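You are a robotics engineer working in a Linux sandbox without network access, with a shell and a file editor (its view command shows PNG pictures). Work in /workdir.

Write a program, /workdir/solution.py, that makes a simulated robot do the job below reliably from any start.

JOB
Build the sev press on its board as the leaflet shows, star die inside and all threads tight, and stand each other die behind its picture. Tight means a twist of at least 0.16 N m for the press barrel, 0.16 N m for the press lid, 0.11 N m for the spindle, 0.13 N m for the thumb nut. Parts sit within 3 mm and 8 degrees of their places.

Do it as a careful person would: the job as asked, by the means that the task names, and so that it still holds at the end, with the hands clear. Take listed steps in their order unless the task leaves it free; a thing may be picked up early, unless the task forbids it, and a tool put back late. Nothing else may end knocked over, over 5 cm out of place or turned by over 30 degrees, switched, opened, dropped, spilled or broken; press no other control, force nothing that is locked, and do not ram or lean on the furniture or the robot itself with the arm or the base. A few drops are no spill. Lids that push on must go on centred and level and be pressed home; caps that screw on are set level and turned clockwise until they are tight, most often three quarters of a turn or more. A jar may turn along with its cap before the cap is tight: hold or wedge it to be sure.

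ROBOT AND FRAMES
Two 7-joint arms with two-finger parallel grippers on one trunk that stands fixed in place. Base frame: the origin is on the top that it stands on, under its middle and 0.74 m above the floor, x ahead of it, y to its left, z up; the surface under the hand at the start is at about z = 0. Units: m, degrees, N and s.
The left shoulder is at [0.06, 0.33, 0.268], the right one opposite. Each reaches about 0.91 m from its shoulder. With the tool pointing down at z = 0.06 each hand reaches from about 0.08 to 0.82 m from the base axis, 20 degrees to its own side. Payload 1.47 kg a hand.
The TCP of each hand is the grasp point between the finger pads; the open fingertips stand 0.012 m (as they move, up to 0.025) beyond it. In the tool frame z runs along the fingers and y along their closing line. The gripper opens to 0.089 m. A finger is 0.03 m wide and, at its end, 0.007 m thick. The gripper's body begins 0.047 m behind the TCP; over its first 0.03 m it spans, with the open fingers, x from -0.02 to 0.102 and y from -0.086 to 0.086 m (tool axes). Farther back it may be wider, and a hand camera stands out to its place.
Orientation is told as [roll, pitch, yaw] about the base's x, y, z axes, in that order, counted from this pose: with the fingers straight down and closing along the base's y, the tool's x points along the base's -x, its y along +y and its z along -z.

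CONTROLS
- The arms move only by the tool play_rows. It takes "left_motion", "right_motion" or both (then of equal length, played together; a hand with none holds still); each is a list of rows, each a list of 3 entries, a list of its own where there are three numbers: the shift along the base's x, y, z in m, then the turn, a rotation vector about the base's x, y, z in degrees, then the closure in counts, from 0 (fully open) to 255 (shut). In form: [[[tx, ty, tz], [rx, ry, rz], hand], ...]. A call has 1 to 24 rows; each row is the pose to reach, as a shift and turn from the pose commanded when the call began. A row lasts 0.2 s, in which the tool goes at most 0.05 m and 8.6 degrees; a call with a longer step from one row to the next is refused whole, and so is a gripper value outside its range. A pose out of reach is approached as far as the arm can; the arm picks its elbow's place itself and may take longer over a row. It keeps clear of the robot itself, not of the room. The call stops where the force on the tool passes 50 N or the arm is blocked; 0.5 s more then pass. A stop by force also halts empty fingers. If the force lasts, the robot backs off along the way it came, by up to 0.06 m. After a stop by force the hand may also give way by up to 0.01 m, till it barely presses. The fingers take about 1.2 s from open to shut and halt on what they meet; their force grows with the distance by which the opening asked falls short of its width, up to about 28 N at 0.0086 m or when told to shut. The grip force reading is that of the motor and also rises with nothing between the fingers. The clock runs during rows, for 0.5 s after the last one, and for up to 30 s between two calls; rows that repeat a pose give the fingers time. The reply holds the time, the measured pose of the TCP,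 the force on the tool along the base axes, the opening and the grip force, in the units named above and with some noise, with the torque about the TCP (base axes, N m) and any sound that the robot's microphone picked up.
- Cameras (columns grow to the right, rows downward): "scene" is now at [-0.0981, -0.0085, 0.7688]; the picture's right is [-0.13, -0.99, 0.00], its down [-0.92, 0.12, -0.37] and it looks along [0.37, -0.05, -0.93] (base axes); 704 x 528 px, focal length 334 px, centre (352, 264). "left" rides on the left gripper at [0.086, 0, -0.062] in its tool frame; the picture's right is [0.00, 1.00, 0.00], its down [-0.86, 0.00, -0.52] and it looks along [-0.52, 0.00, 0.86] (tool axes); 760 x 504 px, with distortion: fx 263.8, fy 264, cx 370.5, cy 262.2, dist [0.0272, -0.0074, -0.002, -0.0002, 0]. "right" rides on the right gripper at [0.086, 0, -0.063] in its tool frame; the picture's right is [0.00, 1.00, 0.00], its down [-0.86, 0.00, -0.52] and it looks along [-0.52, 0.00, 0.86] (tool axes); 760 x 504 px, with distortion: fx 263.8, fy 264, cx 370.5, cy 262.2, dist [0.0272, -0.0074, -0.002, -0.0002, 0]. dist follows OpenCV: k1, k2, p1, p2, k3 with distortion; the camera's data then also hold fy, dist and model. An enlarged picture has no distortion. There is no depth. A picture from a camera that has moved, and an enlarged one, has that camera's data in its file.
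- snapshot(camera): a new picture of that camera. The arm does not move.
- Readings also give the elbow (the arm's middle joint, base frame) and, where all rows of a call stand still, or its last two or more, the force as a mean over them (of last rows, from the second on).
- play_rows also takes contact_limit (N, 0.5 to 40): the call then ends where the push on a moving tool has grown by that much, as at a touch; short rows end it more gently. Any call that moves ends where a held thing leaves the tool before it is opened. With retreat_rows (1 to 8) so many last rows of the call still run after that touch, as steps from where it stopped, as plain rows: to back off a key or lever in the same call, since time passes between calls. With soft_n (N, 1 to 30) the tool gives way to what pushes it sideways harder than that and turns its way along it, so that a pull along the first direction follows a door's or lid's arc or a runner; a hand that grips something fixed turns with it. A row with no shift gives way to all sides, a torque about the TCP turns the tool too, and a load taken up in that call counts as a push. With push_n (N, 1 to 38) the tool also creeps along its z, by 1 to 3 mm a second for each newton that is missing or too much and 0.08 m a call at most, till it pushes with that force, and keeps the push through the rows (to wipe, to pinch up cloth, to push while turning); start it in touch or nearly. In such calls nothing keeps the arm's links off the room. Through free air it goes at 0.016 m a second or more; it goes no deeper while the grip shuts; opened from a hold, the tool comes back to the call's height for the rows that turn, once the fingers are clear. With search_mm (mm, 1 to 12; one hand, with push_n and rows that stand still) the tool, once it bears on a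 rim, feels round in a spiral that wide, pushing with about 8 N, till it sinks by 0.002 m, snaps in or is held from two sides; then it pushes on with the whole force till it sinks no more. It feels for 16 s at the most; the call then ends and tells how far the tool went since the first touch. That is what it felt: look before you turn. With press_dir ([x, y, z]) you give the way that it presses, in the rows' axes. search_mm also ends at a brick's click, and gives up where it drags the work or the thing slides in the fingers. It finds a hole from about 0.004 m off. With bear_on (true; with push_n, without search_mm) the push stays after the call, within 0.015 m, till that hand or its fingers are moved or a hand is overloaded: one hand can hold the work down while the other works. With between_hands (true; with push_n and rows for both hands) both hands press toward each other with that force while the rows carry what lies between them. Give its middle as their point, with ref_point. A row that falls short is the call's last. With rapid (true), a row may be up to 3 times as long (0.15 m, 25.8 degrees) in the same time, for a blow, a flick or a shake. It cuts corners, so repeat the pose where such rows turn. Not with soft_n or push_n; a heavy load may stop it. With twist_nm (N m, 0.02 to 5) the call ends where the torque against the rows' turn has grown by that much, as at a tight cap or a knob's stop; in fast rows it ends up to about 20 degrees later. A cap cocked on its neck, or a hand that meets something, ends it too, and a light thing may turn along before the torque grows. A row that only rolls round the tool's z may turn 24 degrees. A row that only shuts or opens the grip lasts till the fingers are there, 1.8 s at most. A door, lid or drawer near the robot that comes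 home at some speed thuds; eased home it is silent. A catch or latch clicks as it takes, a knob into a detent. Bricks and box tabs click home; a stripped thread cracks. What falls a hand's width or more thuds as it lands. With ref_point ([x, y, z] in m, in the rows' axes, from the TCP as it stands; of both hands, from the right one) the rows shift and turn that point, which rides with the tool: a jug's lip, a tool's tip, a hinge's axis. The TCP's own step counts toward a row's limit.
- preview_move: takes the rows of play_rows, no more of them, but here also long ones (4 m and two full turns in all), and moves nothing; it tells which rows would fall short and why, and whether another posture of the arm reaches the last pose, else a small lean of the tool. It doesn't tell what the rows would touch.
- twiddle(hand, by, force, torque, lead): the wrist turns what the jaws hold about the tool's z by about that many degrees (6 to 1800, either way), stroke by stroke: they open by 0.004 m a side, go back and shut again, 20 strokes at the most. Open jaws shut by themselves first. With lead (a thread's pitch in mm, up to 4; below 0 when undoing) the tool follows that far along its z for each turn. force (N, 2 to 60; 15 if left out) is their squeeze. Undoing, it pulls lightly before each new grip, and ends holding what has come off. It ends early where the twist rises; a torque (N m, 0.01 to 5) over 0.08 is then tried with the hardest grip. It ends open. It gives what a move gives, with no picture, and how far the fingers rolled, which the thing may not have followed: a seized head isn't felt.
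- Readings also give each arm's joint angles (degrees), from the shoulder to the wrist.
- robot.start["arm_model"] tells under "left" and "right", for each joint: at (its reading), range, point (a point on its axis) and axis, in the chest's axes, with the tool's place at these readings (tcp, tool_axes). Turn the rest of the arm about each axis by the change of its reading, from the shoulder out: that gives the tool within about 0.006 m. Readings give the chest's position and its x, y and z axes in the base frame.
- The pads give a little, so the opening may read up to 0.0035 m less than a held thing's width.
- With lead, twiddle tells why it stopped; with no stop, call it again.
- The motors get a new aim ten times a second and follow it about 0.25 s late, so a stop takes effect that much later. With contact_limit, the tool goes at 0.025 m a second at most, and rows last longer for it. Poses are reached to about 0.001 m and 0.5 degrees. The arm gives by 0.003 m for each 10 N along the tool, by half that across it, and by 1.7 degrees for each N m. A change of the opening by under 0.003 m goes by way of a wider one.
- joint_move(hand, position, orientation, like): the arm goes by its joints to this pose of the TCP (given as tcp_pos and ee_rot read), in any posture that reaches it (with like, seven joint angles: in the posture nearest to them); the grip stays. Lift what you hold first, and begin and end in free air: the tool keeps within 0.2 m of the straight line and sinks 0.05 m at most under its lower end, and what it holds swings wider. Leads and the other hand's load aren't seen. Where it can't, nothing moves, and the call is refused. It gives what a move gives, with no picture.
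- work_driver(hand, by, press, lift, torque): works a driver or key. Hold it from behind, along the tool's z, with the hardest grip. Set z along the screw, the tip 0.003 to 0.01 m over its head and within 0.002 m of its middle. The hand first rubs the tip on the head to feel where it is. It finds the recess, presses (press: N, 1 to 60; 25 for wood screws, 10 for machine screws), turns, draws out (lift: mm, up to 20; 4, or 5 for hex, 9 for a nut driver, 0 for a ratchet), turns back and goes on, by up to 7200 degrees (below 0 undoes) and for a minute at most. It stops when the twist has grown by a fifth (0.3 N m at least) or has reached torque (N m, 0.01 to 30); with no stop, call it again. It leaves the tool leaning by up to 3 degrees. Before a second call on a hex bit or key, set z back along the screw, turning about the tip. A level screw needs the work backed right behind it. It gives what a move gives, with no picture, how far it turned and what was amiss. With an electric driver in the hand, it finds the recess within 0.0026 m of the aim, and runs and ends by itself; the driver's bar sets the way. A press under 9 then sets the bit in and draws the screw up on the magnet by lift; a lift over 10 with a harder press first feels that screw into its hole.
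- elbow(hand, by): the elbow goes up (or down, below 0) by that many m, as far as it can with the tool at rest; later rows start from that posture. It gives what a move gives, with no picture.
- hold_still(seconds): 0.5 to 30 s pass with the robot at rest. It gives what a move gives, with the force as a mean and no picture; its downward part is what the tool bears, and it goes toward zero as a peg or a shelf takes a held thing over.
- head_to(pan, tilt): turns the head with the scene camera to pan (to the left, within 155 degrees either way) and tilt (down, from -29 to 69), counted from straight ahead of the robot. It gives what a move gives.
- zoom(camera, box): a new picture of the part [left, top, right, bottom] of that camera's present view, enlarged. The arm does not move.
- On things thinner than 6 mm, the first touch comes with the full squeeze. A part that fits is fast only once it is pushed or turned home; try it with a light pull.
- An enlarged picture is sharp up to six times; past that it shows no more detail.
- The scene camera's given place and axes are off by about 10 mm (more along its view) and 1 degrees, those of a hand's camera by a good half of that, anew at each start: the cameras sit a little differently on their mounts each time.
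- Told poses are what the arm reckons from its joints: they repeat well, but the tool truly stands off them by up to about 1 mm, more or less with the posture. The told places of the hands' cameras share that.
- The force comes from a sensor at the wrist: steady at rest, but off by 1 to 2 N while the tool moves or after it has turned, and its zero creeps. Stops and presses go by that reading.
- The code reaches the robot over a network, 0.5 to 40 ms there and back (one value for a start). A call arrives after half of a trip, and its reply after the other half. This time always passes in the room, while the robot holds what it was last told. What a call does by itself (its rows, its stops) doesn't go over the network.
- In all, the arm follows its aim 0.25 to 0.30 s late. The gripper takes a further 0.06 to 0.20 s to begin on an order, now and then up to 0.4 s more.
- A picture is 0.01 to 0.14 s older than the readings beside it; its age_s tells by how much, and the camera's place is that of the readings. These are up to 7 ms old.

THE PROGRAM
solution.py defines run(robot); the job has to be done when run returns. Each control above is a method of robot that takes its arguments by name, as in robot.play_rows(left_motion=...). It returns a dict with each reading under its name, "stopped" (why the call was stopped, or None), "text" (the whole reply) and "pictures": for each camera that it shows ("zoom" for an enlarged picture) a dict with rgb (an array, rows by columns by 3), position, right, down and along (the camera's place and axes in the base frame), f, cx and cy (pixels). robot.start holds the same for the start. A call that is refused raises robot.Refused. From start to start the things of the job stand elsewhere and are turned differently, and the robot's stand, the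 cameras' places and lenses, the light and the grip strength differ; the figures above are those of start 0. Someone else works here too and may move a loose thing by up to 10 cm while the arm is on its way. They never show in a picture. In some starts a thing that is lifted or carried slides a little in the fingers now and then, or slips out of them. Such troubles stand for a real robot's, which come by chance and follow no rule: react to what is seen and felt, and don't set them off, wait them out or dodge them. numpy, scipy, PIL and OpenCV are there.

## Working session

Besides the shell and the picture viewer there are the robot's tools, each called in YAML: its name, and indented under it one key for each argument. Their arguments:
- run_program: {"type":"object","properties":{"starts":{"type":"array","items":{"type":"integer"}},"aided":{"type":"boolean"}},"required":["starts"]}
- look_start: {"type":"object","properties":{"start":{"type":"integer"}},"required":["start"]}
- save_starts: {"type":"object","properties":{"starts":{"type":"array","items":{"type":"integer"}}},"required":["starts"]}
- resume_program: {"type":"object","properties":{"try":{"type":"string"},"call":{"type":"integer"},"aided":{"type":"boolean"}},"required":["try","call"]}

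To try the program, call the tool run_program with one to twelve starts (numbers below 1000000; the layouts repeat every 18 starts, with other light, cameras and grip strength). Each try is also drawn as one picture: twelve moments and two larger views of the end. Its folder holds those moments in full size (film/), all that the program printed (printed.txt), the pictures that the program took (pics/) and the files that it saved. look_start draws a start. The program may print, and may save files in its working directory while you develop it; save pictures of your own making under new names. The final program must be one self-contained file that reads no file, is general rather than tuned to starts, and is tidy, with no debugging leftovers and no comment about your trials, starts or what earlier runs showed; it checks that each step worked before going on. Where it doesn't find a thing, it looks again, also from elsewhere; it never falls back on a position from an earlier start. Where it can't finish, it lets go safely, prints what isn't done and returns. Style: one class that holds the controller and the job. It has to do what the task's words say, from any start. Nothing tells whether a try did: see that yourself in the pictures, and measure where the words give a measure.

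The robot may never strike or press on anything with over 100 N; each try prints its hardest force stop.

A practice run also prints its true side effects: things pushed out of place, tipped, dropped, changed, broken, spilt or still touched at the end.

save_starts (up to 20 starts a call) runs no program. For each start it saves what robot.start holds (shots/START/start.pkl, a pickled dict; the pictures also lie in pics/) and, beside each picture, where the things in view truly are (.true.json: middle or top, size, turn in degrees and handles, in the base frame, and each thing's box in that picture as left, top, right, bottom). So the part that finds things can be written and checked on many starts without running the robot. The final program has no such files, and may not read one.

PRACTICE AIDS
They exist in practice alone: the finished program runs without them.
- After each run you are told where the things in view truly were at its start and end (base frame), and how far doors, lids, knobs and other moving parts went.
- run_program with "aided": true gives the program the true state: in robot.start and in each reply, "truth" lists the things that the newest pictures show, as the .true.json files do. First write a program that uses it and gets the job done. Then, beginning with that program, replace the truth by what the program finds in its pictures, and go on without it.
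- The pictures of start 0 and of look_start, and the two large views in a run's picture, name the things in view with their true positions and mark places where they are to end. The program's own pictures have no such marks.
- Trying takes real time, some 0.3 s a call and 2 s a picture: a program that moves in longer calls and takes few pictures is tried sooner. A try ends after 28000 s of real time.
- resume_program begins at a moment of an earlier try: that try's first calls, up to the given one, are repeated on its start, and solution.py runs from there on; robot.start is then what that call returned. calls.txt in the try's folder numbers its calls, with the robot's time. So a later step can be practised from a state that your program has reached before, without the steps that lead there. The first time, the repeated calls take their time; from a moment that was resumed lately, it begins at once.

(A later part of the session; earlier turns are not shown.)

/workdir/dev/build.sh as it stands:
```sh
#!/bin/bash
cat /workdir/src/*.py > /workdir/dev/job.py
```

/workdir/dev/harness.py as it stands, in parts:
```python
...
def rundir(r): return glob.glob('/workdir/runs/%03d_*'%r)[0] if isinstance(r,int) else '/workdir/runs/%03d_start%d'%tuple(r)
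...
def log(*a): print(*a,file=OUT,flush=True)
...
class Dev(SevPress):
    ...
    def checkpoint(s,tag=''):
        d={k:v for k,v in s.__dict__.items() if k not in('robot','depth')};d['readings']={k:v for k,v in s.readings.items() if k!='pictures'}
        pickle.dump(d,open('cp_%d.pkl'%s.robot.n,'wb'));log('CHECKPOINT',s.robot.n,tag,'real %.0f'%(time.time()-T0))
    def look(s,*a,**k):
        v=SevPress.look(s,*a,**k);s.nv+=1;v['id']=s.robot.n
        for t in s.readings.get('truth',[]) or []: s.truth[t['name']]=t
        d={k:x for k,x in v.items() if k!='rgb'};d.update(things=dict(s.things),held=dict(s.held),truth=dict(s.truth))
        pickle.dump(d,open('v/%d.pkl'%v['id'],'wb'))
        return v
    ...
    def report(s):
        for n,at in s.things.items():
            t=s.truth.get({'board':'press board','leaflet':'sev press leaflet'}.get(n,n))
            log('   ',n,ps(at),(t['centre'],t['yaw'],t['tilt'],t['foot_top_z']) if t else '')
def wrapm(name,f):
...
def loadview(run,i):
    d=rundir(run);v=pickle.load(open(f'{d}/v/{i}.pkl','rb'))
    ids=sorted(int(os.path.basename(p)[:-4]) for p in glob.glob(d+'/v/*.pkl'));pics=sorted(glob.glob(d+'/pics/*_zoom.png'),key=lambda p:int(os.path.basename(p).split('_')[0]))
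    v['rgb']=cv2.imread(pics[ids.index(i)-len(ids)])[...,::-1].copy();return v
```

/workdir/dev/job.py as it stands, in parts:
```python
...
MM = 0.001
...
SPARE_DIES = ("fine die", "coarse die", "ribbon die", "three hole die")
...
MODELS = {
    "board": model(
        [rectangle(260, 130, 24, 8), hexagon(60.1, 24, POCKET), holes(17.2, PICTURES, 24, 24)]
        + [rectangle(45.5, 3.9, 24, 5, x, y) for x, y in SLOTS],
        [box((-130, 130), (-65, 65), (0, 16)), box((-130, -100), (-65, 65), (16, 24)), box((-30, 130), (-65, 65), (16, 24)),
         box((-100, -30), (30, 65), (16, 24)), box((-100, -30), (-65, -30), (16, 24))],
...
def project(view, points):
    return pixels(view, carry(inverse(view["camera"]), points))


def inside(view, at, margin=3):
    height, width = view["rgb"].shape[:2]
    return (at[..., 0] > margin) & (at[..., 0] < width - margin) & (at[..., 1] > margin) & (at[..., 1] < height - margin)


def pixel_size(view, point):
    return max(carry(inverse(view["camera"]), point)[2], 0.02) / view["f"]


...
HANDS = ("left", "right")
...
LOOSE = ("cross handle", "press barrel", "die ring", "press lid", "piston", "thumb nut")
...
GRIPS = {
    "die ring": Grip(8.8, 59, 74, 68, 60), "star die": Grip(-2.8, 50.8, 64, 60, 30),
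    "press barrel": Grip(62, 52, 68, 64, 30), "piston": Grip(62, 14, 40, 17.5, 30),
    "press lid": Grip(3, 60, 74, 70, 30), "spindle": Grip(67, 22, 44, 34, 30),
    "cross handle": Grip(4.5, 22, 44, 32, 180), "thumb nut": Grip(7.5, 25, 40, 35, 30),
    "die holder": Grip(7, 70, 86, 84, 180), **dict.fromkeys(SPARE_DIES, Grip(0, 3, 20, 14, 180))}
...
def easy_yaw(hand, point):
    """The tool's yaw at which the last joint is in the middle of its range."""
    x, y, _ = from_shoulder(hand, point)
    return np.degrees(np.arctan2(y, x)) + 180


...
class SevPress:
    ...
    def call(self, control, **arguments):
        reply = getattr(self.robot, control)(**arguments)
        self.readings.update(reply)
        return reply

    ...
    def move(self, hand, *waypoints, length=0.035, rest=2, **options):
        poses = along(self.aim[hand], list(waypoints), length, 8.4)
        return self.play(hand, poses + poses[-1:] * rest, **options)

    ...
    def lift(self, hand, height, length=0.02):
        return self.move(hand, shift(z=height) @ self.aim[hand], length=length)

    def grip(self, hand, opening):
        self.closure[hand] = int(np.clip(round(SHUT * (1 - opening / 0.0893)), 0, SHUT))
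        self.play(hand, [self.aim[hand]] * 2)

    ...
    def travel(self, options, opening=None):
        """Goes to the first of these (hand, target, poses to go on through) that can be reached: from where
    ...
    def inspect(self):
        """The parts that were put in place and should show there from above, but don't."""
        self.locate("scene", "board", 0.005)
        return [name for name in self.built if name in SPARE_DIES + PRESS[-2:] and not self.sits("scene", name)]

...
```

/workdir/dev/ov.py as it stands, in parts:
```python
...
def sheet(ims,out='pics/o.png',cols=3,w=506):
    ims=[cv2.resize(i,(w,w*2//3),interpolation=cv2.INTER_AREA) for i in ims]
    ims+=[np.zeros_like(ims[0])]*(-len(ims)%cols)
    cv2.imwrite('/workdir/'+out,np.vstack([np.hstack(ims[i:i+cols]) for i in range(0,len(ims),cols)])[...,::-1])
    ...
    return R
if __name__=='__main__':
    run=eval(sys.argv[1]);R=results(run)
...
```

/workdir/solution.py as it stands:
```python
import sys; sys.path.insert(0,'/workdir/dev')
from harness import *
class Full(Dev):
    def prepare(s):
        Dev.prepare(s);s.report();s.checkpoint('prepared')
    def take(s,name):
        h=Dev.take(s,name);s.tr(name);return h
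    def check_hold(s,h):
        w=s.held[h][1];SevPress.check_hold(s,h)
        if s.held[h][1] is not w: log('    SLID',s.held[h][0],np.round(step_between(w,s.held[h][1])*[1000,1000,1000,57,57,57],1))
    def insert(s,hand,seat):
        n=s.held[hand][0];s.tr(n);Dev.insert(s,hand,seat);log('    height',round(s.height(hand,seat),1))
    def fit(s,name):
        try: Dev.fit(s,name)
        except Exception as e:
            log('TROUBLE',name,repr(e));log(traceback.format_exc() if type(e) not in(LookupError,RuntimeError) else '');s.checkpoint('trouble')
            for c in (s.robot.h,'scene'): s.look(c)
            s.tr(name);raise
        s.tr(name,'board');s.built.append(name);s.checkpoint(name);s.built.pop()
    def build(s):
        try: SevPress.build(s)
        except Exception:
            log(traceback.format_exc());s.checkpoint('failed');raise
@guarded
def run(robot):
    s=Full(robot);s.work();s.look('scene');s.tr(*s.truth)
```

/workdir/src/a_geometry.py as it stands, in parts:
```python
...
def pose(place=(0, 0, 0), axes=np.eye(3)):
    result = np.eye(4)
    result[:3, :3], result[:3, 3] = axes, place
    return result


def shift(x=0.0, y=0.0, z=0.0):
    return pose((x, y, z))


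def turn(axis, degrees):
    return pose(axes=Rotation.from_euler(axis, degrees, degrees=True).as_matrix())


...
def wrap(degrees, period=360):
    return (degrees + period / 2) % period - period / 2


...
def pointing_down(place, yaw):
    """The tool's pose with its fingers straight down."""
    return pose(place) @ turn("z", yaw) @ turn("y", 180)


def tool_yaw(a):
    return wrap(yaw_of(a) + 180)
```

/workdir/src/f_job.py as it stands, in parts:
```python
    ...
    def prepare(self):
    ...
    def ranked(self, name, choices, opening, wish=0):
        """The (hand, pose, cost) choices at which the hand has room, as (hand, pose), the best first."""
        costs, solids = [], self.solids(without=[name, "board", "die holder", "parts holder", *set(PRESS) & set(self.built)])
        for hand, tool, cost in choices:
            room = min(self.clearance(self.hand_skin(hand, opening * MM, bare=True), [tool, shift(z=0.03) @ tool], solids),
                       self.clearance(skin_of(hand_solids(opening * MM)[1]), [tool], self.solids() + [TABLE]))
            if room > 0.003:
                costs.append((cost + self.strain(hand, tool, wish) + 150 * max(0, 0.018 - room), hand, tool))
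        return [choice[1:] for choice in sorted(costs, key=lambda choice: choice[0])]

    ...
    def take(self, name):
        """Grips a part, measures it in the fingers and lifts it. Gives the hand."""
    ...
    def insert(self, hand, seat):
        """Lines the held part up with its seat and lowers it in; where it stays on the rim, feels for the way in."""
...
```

View /workdir/pics/o.png

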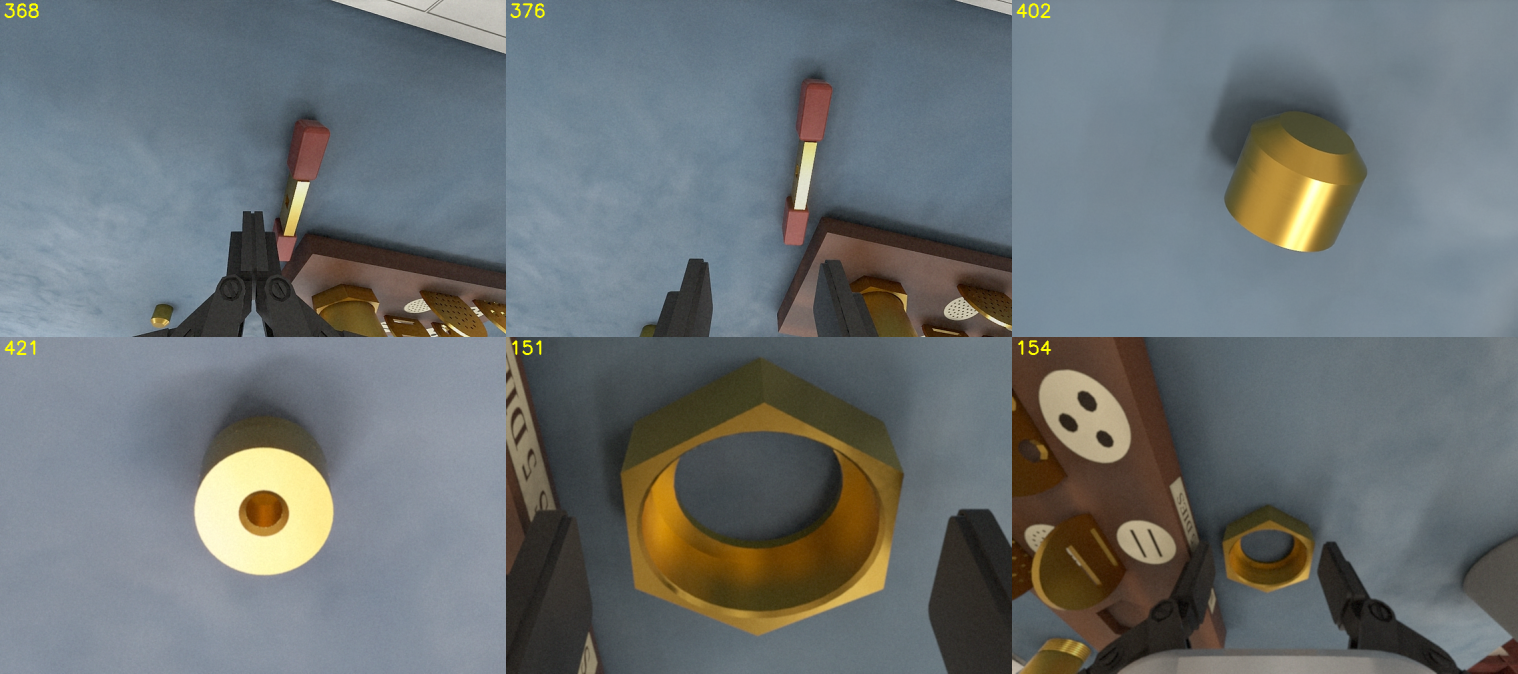

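```bash
cd /workdir
for d in runs/028_*; do echo "$(basename $d): $(grep -h 'SLID\|TROUBLE\|^    height\|> find_again' $d/out.txt | grep -v 'height *-\?[01]\.\|height *\(6\|5\|1[5-8]\)\.' | sed 's/ *SLID //; s/press //; s/  */ /g; s/LookupError.*slipped.*/OUT/; s/TROUBLE//; s/find_again [a-z]*/FIND/' | uniq | cut -c1-60| head -9 | tr '\n' ';')"; done
```

```text
028_start18:  height 19.9; height 4.9;
028_start21: 
028_start22:  > FIND die ring; cross handle OUT; > FIND cross handle; cross handle RuntimeError("can't measure the cross handle");
028_start23: spindle [-1.5 -0.4 0.4 0.3 -0.7 0. ]; thumb nut OUT; > FIND thumb nut; thumb nut RuntimeError("can't measure the thumb nut");
028_start24:  height 19.1;barrel [-9.6 -0.1 2.9 0. -3.3 0. ]; height 4.3; > FIND lid;lid [-0.2 0.1 1.6 -0. 2. 0. ];cross handle [ 0.1 0. 1.5 -0. 0.7 -0.3];
028_start25: star die [ 3. -0.1 1.2 -0. -0.2 0.5];spindle [-1. 0.2 0.6 -0.1 -0.2 -0. ];cross handle [-0.3 -0.1 2.8 0. -0.4 0. ]; thumb nut OUT; > FIND thumb nut; thumb nut RuntimeError("can't measure the thumb nut");
028_start26:  height 19.4;spindle [-1.1 -0. 0.4 0. -0.5 0. ];cross handle [ 0.4 -0.2 -0.6 0.1 1.4 -0.3];
028_start28:  height 19.3;lid [-0.1 0.1 -0.1 -0.1 -2.1 -0. ];
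028_start30:  > FIND die ring; die ring LookupError('the fingers met something at the die ;
028_start31:  height 19.6;cross handle [-0.3 0. 0.2 -0. 0.7 -0.1]; height 4.9;
028_start34:  height 19.8;spindle [-1.2 -0.1 0.7 0.2 -0.2 0. ];
028_start35:  height 4.5;lid [-0. -0. -0.1 0. -0.9 0. ];thumb nut [-1.3 0. 0.8 -0.2 -3.2 -0. ];
```

```bash
cd /workdir
cat > dev/drops.py <<'E'
import sys; sys.path.insert(0,'/workdir/dev')
from harness import *
class D(Dev):
    def shots(s,hand,point,radius,height,tag):
        used=[]
        for wish in (0,90):
            yaws=[y for y in sorted(range(-150,151,30),key=lambda y:abs(abs(y)-wish)) if all(abs(wrap(y-u))>=80 for u in used)]
            opts=[(h,pointing_down(np.r_[point[:2],height],easy_yaw(h,point)+y)@shift(x=0.0),[]) for h in (hand,HANDS[1-HANDS.index(hand)]) for y in yaws]
            n=s.travel(opts,0.088)
            if n is None: continue
            used.append(yaws[n%len(yaws)]);v=s.look(opts[n][0],np.array(point),radius);log('SHOT',tag,v['id'])
@guarded
def run(robot):
    me=int(os.getcwd().split('start')[-1]);rng=np.random.default_rng(me)
    s=D(robot);s.prepare();s.checkpoint('prepared')
    names=list(rng.permutation(SPARE_DIES))[:2]+['star die','spindle']+list(rng.permutation(LOOSE))
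    for name in names:
        name=str(name)
        try:
            hand=s.take(name);origin=s.origin[name][0][:3,3]
            h=rng.uniform(0.0,0.1);k=rng.uniform(-1,1,2)*(10 if name in SPARE_DIES+('star die','spindle') else 25)
            s.move(hand,shift(z=h+0.01)@s.aim[hand]@turn('y',k[0])@turn('x',k[1]),rest=0)
            s.held.pop(hand);s.grip(hand,(GRIPS[name].width+14)*MM);s.lift(hand,0.06);s.call('hold_still',seconds=3)
            s.move(hand,pointing_down(s.aim[hand][:3,3],tool_yaw(s.aim[hand])))
            s.checkpoint('dropped '+name)
            s.shots(hand,origin,0.14,0.2,name+' wide');s.look('scene')
            t=s.truth[name];log('DROP',name,'h%.0f'%(h*1000),np.round(np.array(t['centre'])-origin,3),t['centre'],t['yaw'],t['tilt'],t['foot_top_z'])
            s.shots(hand,t['centre'],MODELS[name]['radius']+0.02,0.15,name+' near')
            t=s.truth[name];s.things[name]=pose(t['centre']-MODELS[name]['middle'])
        except Exception: log(traceback.format_exc());s.held.clear();s.grip(s.robot.h,0.08);s.lift(s.robot.h,0.05)
E
cp dev/drops.py solution.py; sed -i 's/if room > 0.003:/if room > 0.003:/' src/f_job.py; dev/build.sh
```

```text
(no output)
```

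run_program:
  starts: [2,5,11,12,14,15]
  aided: true

```text
start 2: the program ran to its end; ended at 458 s after 323 calls; force stops 0; side effects: none; picture: runs/029_start2/film.png
truly, at the start (base frame, m): press board middle [0.311, 0.012, 0.012], turned -112.0 degrees; die ring middle [0.298, 0.338, 0.01], turned -17.0 degrees; fine die middle [0.34, -0.215, 0.029], turned -66.0 degrees; coarse die middle [0.231, -0.264, 0.029], turned -66.0 degrees; ribbon die middle [0.395, -0.19, 0.029], turned -66.0 degrees; three hole die middle [0.286, -0.24, 0.029], turned -66.0 degrees; star die middle [0.26, -0.363, 0.026], turned -94.0 degrees; piston middle [0.147, 0.216, 0.037], turned 174.0 degrees; cross handle middle [0.324, 0.195, 0.008], turned 3.0 degrees; press barrel middle [0.487, 0.343, 0.048], turned 177.0 degrees; press lid middle [0.497, 0.04, 0.014], turned 83.0 degrees; spindle middle [0.34, -0.368, 0.062], turned -94.0 degrees; thumb nut middle [0.257, 0.253, 0.01], turned 160.0 degrees; die holder middle [0.313, -0.227, 0.009], turned -66.0 degrees; parts holder middle [0.3, -0.366, 0.02], turned -94.0 degrees; sev press leaflet middle [0.658, 0.003, 0.133], turned -94.0 degrees
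truly, at the end (base frame, m): press board middle [0.311, 0.012, 0.012], turned -112.0 degrees; die ring middle [0.27, 0.372, 0.01], turned 103.0 degrees; fine die middle [0.34, -0.215, 0.029], turned -66.0 degrees; coarse die middle [0.231, -0.264, 0.03], turned -66.0 degrees; ribbon die middle [0.427, -0.173, 0.012], turned -70.0 degrees; three hole die middle [0.262, -0.247, 0.02], turned -66.0 degrees; star die middle [0.261, -0.363, 0.026], turned -94.0 degrees; piston middle [0.141, 0.203, 0.037], turned 166.0 degrees; cross handle middle [0.322, 0.203, 0.008], turned -47.0 degrees; press barrel middle [0.443, 0.289, 0.026], turned 146.0 degrees; press lid middle [0.434, 0.045, 0.014], turned 105.0 degrees; spindle middle [0.345, -0.386, 0.078], turned -62.0 degrees; thumb nut middle [0.257, 0.253, 0.01], turned 160.0 degrees; sev press leaflet middle [0.658, 0.003, 0.133], turned -94.0 degrees; parts holder middle [0.301, -0.366, 0.02], turned -94.0 degrees; die holder middle [0.313, -0.227, 0.009], turned -66.0 degrees

start 5: the program ran to its end; ended at 464 s after 330 calls; force stops 0; side effects: none; picture: runs/029_start5/film.png
truly, at the start (base frame, m): press board middle [0.365, -0.197, 0.012], turned -96.0 degrees; die ring middle [0.137, 0.146, 0.01], turned -53.0 degrees; fine die middle [0.383, -0.43, 0.029], turned -77.0 degrees; coarse die middle [0.266, -0.456, 0.029], turned -77.0 degrees; ribbon die middle [0.442, -0.416, 0.029], turned -77.0 degrees; three hole die middle [0.325, -0.443, 0.029], turned -77.0 degrees; star die middle [0.435, -0.569, 0.026], turned -91.0 degrees; piston middle [0.233, -0.121, 0.037], turned -57.0 degrees; cross handle middle [0.464, 0.046, 0.008], turned 161.0 degrees; press barrel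 middle [0.097, 0.016, 0.048], turned -48.0 degrees; press lid middle [0.323, 0.153, 0.014], turned 74.0 degrees; spindle middle [0.515, -0.57, 0.062], turned -91.0 degrees; thumb nut middle [0.22, -0.014, 0.01], turned 161.0 degrees; sev press leaflet middle [0.646, -0.267, 0.133], turned -96.0 degrees; die holder middle [0.354, -0.436, 0.009], turned -77.0 degrees; parts holder middle [0.475, -0.57, 0.02], turned -91.0 degrees
truly, at the end (base frame, m): press board middle [0.365, -0.197, 0.012], turned -96.0 degrees; die ring middle [0.091, 0.027, 0.01], turned -39.0 degrees; fine die middle [0.383, -0.43, 0.029], turned -77.0 degrees; coarse die middle [0.273, -0.449, 0.043], turned -78.0 degrees; ribbon die middle [0.442, -0.416, 0.029], turned -77.0 degrees; three hole die middle [0.325, -0.443, 0.029], turned -78.0 degrees; star die middle [0.437, -0.571, 0.026], turned -84.0 degrees; piston middle [0.188, -0.192, 0.015], turned -22.0 degrees; cross handle middle [0.438, 0.065, 0.011], turned 101.0 degrees; press barrel middle [0.151, -0.028, 0.026], turned -144.0 degrees; press lid middle [0.116, 0.179, 0.014], turned -175.0 degrees; spindle middle [0.377, -0.766, 0.009], turned -59.0 degrees; thumb nut middle [0.226, -0.008, 0.01], turned 161.0 degrees; die holder middle [0.354, -0.436, 0.009], turned -77.0 degrees; parts holder middle [0.474, -0.572, 0.02], turned -92.0 degrees; sev press leaflet middle [0.646, -0.267, 0.133], turned -96.0 degrees

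start 11: the program ran to its end; ended at 473 s after 341 calls; force stops 0; side effects: none; picture: runs/029_start11/film.png
truly, at the start (base frame, m): press board middle [0.31, 0.077, 0.012], turned -94.0 degrees; die ring middle [0.279, 0.51, 0.01], turned 166.0 degrees; fine die middle [0.333, -0.156, 0.029], turned -87.0 degrees; coarse die middle [0.213, -0.162, 0.029], turned -87.0 degrees; ribbon die middle [0.393, -0.153, 0.029], turned -87.0 degrees; three hole die middle [0.273, -0.159, 0.029], turned -87.0 degrees; star die middle [0.227, -0.274, 0.026], turned -116.0 degrees; piston middle [0.365, 0.413, 0.037], turned 32.0 degrees; cross handle middle [0.493, -0.021, 0.008], turned 82.0 degrees; press barrel middle [0.367, 0.282, 0.048], turned 159.0 degrees; press lid middle [0.498, 0.377, 0.014], turned 92.0 degrees; spindle middle [0.298, -0.31, 0.062], turned -116.0 degrees; thumb nut middle [0.268, 0.256, 0.01], turned 127.0 degrees; die holder middle [0.303, -0.158, 0.009], turned -87.0 degrees; sev press leaflet middle [0.66, 0.105, 0.133], turned -88.0 degrees; parts holder middle [0.263, -0.292, 0.02], turned -116.0 degrees
truly, at the end (base frame, m): press board middle [0.31, 0.077, 0.012], turned -94.0 degrees; die ring middle [0.295, 0.526, 0.01], turned 171.0 degrees; fine die middle [0.333, -0.156, 0.029], turned -87.0 degrees; coarse die middle [0.239, -0.16, 0.02], turned -84.0 degrees; ribbon die middle [0.393, -0.153, 0.03], turned -87.0 degrees; three hole die middle [0.293, -0.156, 0.02], turned -103.0 degrees; star die middle [0.228, -0.276, 0.026], turned -110.0 degrees; piston middle [0.361, 0.414, 0.037], turned 38.0 degrees; cross handle middle [0.488, -0.024, 0.008], turned 91.0 degrees; press barrel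 middle [0.247, 0.313, 0.026], turned 92.0 degrees; press lid middle [0.709, 0.346, 0.016], turned 162.0 degrees; spindle middle [0.245, -0.312, 0.017], turned -50.0 degrees; thumb nut middle [0.178, 0.234, 0.012], turned 176.0 degrees; parts holder middle [0.264, -0.292, 0.02], turned -116.0 degrees

start 12: the program ran to its end; ended at 498 s after 362 calls; force stops 0; side effects: none; picture: runs/029_start12/film.png
truly, at the start (base frame, m): press board middle [0.339, -0.027, 0.012], turned -89.0 degrees; die ring middle [0.188, -0.083, 0.01], turned -88.0 degrees; fine die middle [0.432, -0.258, 0.029], turned -89.0 degrees; coarse die middle [0.312, -0.259, 0.029], turned -89.0 degrees; ribbon die middle [0.492, -0.258, 0.029], turned -89.0 degrees; three hole die middle [0.372, -0.259, 0.029], turned -89.0 degrees; star die middle [0.328, -0.359, 0.026], turned -105.0 degrees; piston middle [0.485, -0.097, 0.037], turned -37.0 degrees; cross handle middle [0.391, 0.195, 0.008], turned -112.0 degrees; press barrel middle [0.483, 0.143, 0.048], turned -7.0 degrees; press lid middle [0.159, 0.197, 0.014], turned 123.0 degrees; spindle middle [0.406, -0.38, 0.062], turned -105.0 degrees; thumb nut middle [0.273, 0.392, 0.01], turned -100.0 degrees; die holder middle [0.402, -0.259, 0.009], turned -89.0 degrees; parts holder middle [0.367, -0.37, 0.02], turned -105.0 degrees; sev press leaflet middle [0.658, -0.026, 0.133], turned -93.0 degrees
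truly, at the end (base frame, m): press board middle [0.339, -0.027, 0.012], turned -89.0 degrees; die ring middle [0.178, -0.087, 0.03], turned -36.0 degrees; fine die middle [0.431, -0.258, 0.03], turned -89.0 degrees; coarse die middle [0.341, -0.253, 0.02], turned -78.0 degrees; ribbon die middle [0.526, -0.244, 0.012], turned -72.0 degrees; three hole die middle [0.371, -0.259, 0.03], turned -89.0 degrees; star die middle [0.326, -0.35, 0.026], turned -101.0 degrees; piston middle [0.517, -0.118, 0.037], turned -30.0 degrees; cross handle middle [0.35, 0.234, 0.008], turned -66.0 degrees; press barrel middle [0.559, 0.247, 0.026], turned -35.0 degrees; press lid middle [0.204, 0.115, 0.014], turned 123.0 degrees; spindle middle [0.407, -0.38, 0.062], turned -105.0 degrees; thumb nut middle [0.679, 0.426, 0.012], turned -148.0 degrees; parts holder middle [0.367, -0.37, 0.02], turned -105.0 degrees; die holder middle [0.401, -0.259, 0.009], turned -89.0 degrees

start 14: the program ran to its end; ended at 496 s after 349 calls; force stops 0; side effects: none; picture: runs/029_start14/film.png
truly, at the start (base frame, m): press board middle [0.323, -0.063, 0.012], turned 8.0 degrees; die ring middle [0.406, 0.126, 0.01], turned -8.0 degrees; fine die middle [0.277, -0.206, 0.029], turned -93.0 degrees; coarse die middle [0.157, -0.199, 0.029], turned -93.0 degrees; ribbon die middle [0.337, -0.21, 0.029], turned -93.0 degrees; three hole die middle [0.217, -0.203, 0.029], turned -93.0 degrees; star die middle [0.366, -0.371, 0.026], turned -79.0 degrees; piston middle [0.176, 0.165, 0.037], turned -43.0 degrees; cross handle middle [0.28, 0.109, 0.008], turned 89.0 degrees; press barrel middle [0.281, 0.386, 0.048], turned -96.0 degrees; press lid middle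 [0.396, 0.247, 0.014], turned -158.0 degrees; spindle middle [0.444, -0.355, 0.062], turned -79.0 degrees; thumb nut middle [0.485, 0.11, 0.01], turned 135.0 degrees; parts holder middle [0.405, -0.363, 0.02], turned -79.0 degrees; sev press leaflet middle [0.652, -0.098, 0.133], turned -91.0 degrees; die holder middle [0.247, -0.205, 0.009], turned -93.0 degrees
truly, at the end (base frame, m): press board middle [0.323, -0.063, 0.012], turned 8.0 degrees; die ring middle [0.407, 0.136, 0.01], turned -13.0 degrees; fine die middle [0.254, -0.204, 0.02], turned -93.0 degrees; coarse die middle [0.157, -0.199, 0.029], turned -93.0 degrees; ribbon die middle [0.337, -0.21, 0.029], turned -93.0 degrees; three hole die middle [0.192, -0.199, 0.02], turned -92.0 degrees; star die middle [0.37, -0.372, 0.026], turned -77.0 degrees; piston middle [0.209, 0.177, 0.037], turned -53.0 degrees; cross handle middle [0.273, 0.099, 0.008], turned 123.0 degrees; press barrel middle [0.414, 0.47, 0.026], turned -60.0 degrees; press lid middle [0.393, 0.259, 0.014], turned -161.0 degrees; spindle middle [0.462, -0.348, 0.078], turned -77.0 degrees; thumb nut middle [0.422, 0.084, 0.01], turned -11.0 degrees; parts holder middle [0.405, -0.363, 0.02], turned -79.0 degrees; die holder middle [0.247, -0.205, 0.009], turned -93.0 degrees

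start 15: the program ran to its end; ended at 506 s after 364 calls; force stops 0; side effects: sev piston was dropped, not set down; sev spindle was dropped, not set down; sev ring was dropped, not set down; picture: runs/029_start15/film.png
truly, at the start (base frame, m): press board middle [0.328, 0.104, 0.012], turned -91.0 degrees; die ring middle [0.367, 0.528, 0.01], turned -133.0 degrees; fine die middle [0.32, -0.097, 0.029], turned -75.0 degrees; coarse die middle [0.204, -0.128, 0.029], turned -75.0 degrees; ribbon die middle [0.378, -0.082, 0.029], turned -75.0 degrees; three hole die middle [0.262, -0.113, 0.029], turned -75.0 degrees; star die middle [0.334, -0.281, 0.026], turned -86.0 degrees; piston middle [0.454, 0.213, 0.037], turned -16.0 degrees; cross handle middle [0.495, 0.436, 0.008], turned -169.0 degrees; press barrel middle [0.266, 0.323, 0.048], turned 93.0 degrees; press lid middle [0.388, 0.308, 0.014], turned -172.0 degrees; spindle middle [0.414, -0.276, 0.062], turned -86.0 degrees; thumb nut middle [0.181, 0.173, 0.01], turned 11.0 degrees; die holder middle [0.291, -0.105, 0.009], turned -75.0 degrees; parts holder middle [0.374, -0.278, 0.02], turned -86.0 degrees; sev press leaflet middle [0.653, 0.112, 0.133], turned -85.0 degrees
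truly, at the end (base frame, m): press board middle [0.328, 0.104, 0.012], turned -91.0 degrees; die ring middle [0.354, 0.521, 0.01], turned -126.0 degrees; fine die middle [0.297, -0.109, 0.02], turned -47.0 degrees; coarse die middle [0.204, -0.128, 0.03], turned -75.0 degrees; ribbon die middle [0.354, -0.093, 0.02], turned -40.0 degrees; three hole die middle [0.262, -0.113, 0.03], turned -75.0 degrees; star die middle [0.274, -0.231, 0.008], turned -71.0 degrees; piston middle [0.375, 0.176, 0.031], turned -80.0 degrees; cross handle middle [0.532, 0.38, 0.008], turned 171.0 degrees; press barrel middle [0.324, 0.407, 0.026], turned 155.0 degrees; press lid middle [0.407, 0.33, 0.014], turned 180.0 degrees; spindle middle [0.464, -0.279, 0.015], turned -134.0 degrees; thumb nut middle [0.164, 0.014, 0.012], turned 13.0 degrees; sev press leaflet middle [0.653, 0.112, 0.133], turned -85.0 degrees; parts holder middle [0.372, -0.278, 0.02], turned -86.0 degrees; die holder middle [0.291, -0.105, 0.009], turned -75.0 degrees
```

```bash
cd /workdir; for d in runs/029_*; do echo "== $(basename $d) $(grep -c Traceback $d/out.txt)"; grep '^DROP' $d/out.txt | sed 's/DROP //; s/press //; s/  */ /g' | awk '{printf "%s | ", $0}' | sed 's/0\.\([0-9]\)/.\1/g'; echo; done
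```

```text
== 029_start11 10
three hole die h93 [ .018 .003 -.009] [.293, -.156, .02] -103.0 90 [.018, .021] | coarse die h95 [ .024 .002 -.009] [.239, -.16, .02] -84.0 90 [.018, .021] | star die h51 [-.002 -.001 .001] [.227, -.276, .026] -11.0 0 [.024, .027] | spindle h14 [-.055 -.001 .003] [.245, -.312, .017] -5.0 90 [.001, .032] | lid h51 [ .211 -.031 .017] [.709, .346, .016] 162.0 3 [.0, .032] | barrel h98 [-.12 .027 .026] [.248, .309, .026] 78.0 90 [-.005, .058] | cross handle h48 [-.005 -.002 .008] [.488, -.024, .008] 91.0 0 [.0, .016] | thumb nut h24 [-.091 -.022 .012] [.178, .234, .012] 176.0 88 [-.005, .03] | piston h13 [-.004 .002 .038] [.361, .414, .037] 38.0 0 [.0, .073] | die ring h8 [.016 .016 .011] [.295, .526, .01] 171.0 0 [.0, .02] | 
== 029_start12 10
coarse die h23 [ .03 .007 -.009] [.342, -.252, .02] -78.0 90 [.018, .021] | ribbon die h90 [ .034 .013 -.018] [.526, -.244, .012] -72.0 114 [-.003, .028] | star die h54 [-.003 .009 .001] [.326, -.35, .026] -101.0 0 [.024, .027] | spindle h42 [-0. 0. .049] [.407, -.38, .062] -105.0 0 [.012, .112] | barrel h93 [.076 .103 .026] [.559, .247, .026] -35.0 90 [-.01, .062] | thumb nut h67 [.406 .033 .012] [.679, .426, .012] -148.0 88 [-.005, .03] | cross handle h88 [-.041 .039 .008] [.35, .234, .008] -66.0 0 [.0, .016] | lid h65 [ .045 -.083 .015] [.204, .115, .014] 123.0 0 [.0, .028] | piston h22 [.003 .03 .037] [.517, -.118, .037] -3.0 0 [.0, .073] | die ring h78 [-.011 -.004 .03 ] [.178, -.087, .03] -36.0 90 [-.015, .074] | 
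== 029_start14 10
fine die h64 [-.021 .003 -.01 ] [.254, -.204, .02] -93.0 90 [.018, .021] | three hole die h72 [-.025 .004 -.01 ] [.192, -.199, .02] -92.0 90 [.018, .021] | star die h75 [ .005 -.001 .001] [.37, -.372, .026] -77.0 0 [.024, .027] | spindle h74 [.017 .007 .065] [.462, -.348, .078] -77.0 26 [.027, .128] | piston h23 [.034 .011 .037] [.209, .177, .037] -53.0 0 [.0, .073] | die ring h30 [.002 .01 .01 ] [.407, .136, .01] -13.0 0 [.0, .02] | thumb nut h55 [-.063 -.026 .009] [.422, .084, .01] -11.0 180 [.0, .02] | lid h3 [-.001 .012 .014] [.393, .259, .014] -161.0 0 [.0, .028] | cross handle h16 [-.006 -.011 .008] [.273, .099, .008] 123.0 180 [.0, .016] | barrel h75 [.134 .084 .026] [.414, .47, .026] -6.0 90 [-.007, .059] | 
== 029_start15 10
fine die h57 [-.023 -.012 -.01 ] [.297, -.109, .02] -47.0 90 [.018, .021] | ribbon die h35 [-.025 -.012 -.01 ] [.354, -.093, .02] -4.0 90 [.018, .021] | star die h78 [-.059 .049 -.018] [.275, -.231, .007] -71.0 14 [-.003, .018] | spindle h94 [ .049 -.004 .002] [.464, -.279, .015] -134.0 97 [-.005, .034] | lid h39 [-.038 .005 .014] [.407, .33, .014] 18.0 0 [.0, .028] | die ring h94 [-.014 -.008 .01 ] [.354, .521, .01] -126.0 0 [.0, .02] | cross handle h47 [ .036 -.056 .008] [.532, .38, .008] 171.0 180 [.0, .016] | thumb nut h78 [-.018 -.16 .012] [.164, .014, .012] 13.0 88 [-.005, .03] | barrel h25 [.057 .083 .026] [.324, .407, .026] 155.0 90 [-.01, .062] | piston h67 [-.08 -.037 .031] [.375, .176, .031] -8.0 90 [.0, .062] | 
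== 029_start2 10
three hole die h6 [-.025 -.007 -.01 ] [.262, -.247, .02] -66.0 90 [.018, .021] | ribbon die h56 [ .033 .017 -.018] [.427, -.173, .012] -7.0 115 [-.001, .025] | spindle h67 [ .005 -.017 .064] [.345, -.386, .078] -62.0 26 [.027, .129] | die ring h97 [-.028 .035 .01 ] [.27, .372, .01] 103.0 180 [.0, .02] | cross handle h19 [-.003 .008 .008] [.321, .202, .008] -46.0 0 [.0, .016] | barrel h92 [-.044 -.054 .026] [.443, .289, .026] 146.0 90 [-.01, .062] | lid h11 [-.063 .005 .015] [.434, .045, .014] 105.0 0 [.0, .028] | 
== 029_start5 10
three hole die h5 [ 0. -0. -.001] [.325, -.443, .029] -78.0 3 [.003, .056] | coarse die h5 [.007 .007 .013] [.273, -.449, .043] -78.0 0 [.018, .069] | star die h65 [.004 0. .001] [.438, -.569, .026] -82.0 0 [.024, .027] | spindle h97 [-.139 -.196 -.004] [.377, -.766, .009] -59.0 85 [-.011, .029] | barrel h39 [ .061 -.047 .026] [.158, -.03, .026] -126.0 90 [-.005, .057] | piston h6 [-.045 -.071 .016] [.188, -.192, .015] -22.0 103 [-.022, .052] | die ring h88 [-.017 -.05 .01 ] [.096, .024, .01] -37.0 0 [.0, .02] | lid h87 [-.206 .025 .015] [.116, .179, .014] -175.0 180 [.0, .028] | cross handle h87 [-.026 .02 .011] [.438, .065, .011] 101.0 90 [.0, .022] | 
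```

```bash
cd /workdir; grep -h '^[A-Za-z]*Error' runs/029_*/out.txt | sort | uniq -c; grep -A8 -m1 Traceback runs/029_start15/out.txt | cut -c1-200; grep -h SHOT runs/029_start15/out.txt | tr '\n' ';'
```

```text
      2 LookupError: the fingers met something at the thumb nut
      1 LookupError: the left arm fell short
      1 LookupError: the right arm fell short
     56 TypeError: unsupported operand type(s) for -: 'list' and 'list'
Traceback (most recent call last):
  File "solution.py", line 28, in run
    s.shots(hand,t['centre'],MODELS[name]['radius']+0.02,0.15,name+' near')
    ~~~~~~~^^^^^^^^^^^^^^^^^^^^^^^^^^^^^^^^^^^^^^^^^^^^^^^^^^^^^^^^^^^^^^^^
  File "solution.py", line 8, in shots
    opts=[(h,pointing_down(np.r_[point[:2],height],easy_yaw(h,point)+y)@shift(x=0.0),[]) for h in (hand,HANDS[1-HANDS.index(hand)]) for y in yaws]
                                                   ~~~~~~~~^^^^^^^^^
  File "/workdir/dev/job.py", line 632, in easy_yaw
    x, y, _ = from_shoulder(hand, point)
SHOT fine die wide 76;SHOT fine die wide 79;SHOT ribbon die wide 105;SHOT ribbon die wide 108;SHOT star die wide 133;SHOT star die wide 136;SHOT spindle wide 160;SHOT spindle wide 163;SHOT press lid wide 197;SHOT press lid wide 200;SHOT die ring wide 225;SHOT die ring wide 228;SHOT cross handle wide 252;SHOT cross handle wide 255;SHOT thumb nut wide 298;SHOT thumb nut wide 304;SHOT press barrel wide 331;SHOT press barrel wide 334;SHOT piston wide 358;SHOT piston wide 361;
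```

```bash
cd /workdir; cat > dev/dropset.py <<'E'
import sys,re;sys.path.insert(0,'/workdir/dev')
from ov import *
def cases():
    out=[]
    for st in (2,5,11,12,14,15):
        ids=[]
        for l in open(rundir((29,st))+'/out.txt'):
            if l.startswith('SHOT'): ids.append(int(l.split()[-1]))
            m=re.match(r'DROP ([a-z ]+) h\d+ \[(.*?)\] (\[.*?\]) (\S+) (\S+)',l)
            if m:
                c=np.array(eval(m[3]));out.append(dict(run=(29,st),name=m[1],centre=c,origin=c-np.array(m[2].split(),float),yaw=float(m[4]),tilt=float(m[5]),ids=ids));ids=[]
    return out
def crop(v,c,r):
    p=project(v,c);h=r/pixel_size(v,c)
    M=np.array([[1,0,-p[0]+1.5*h],[0,1,-p[1]+h]])*(100/h)
    return cv2.warpAffine((255*(v['rgb']/255.)**0.8).astype(np.uint8),M,(300,200),flags=cv2.INTER_CUBIC)
if __name__=='__main__':
    ims=[]
    for c in cases():
        if c['tilt']>5 and inside(v:=loadview(c['run'],c['ids'][0]),project(v,c['centre'])):
            im=crop(v,c['centre'],MODELS[c['name']]['radius']+0.015);cv2.putText(im,'%d %s %d'%(c['run'][1],c['name'],c['tilt']),(3,15),0,0.5,(255,255,0),1);ims.append(im)
    sheet(ims,cols=6,w=276)
E
python3 dev/dropset.py
```

```text
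(no output)
```

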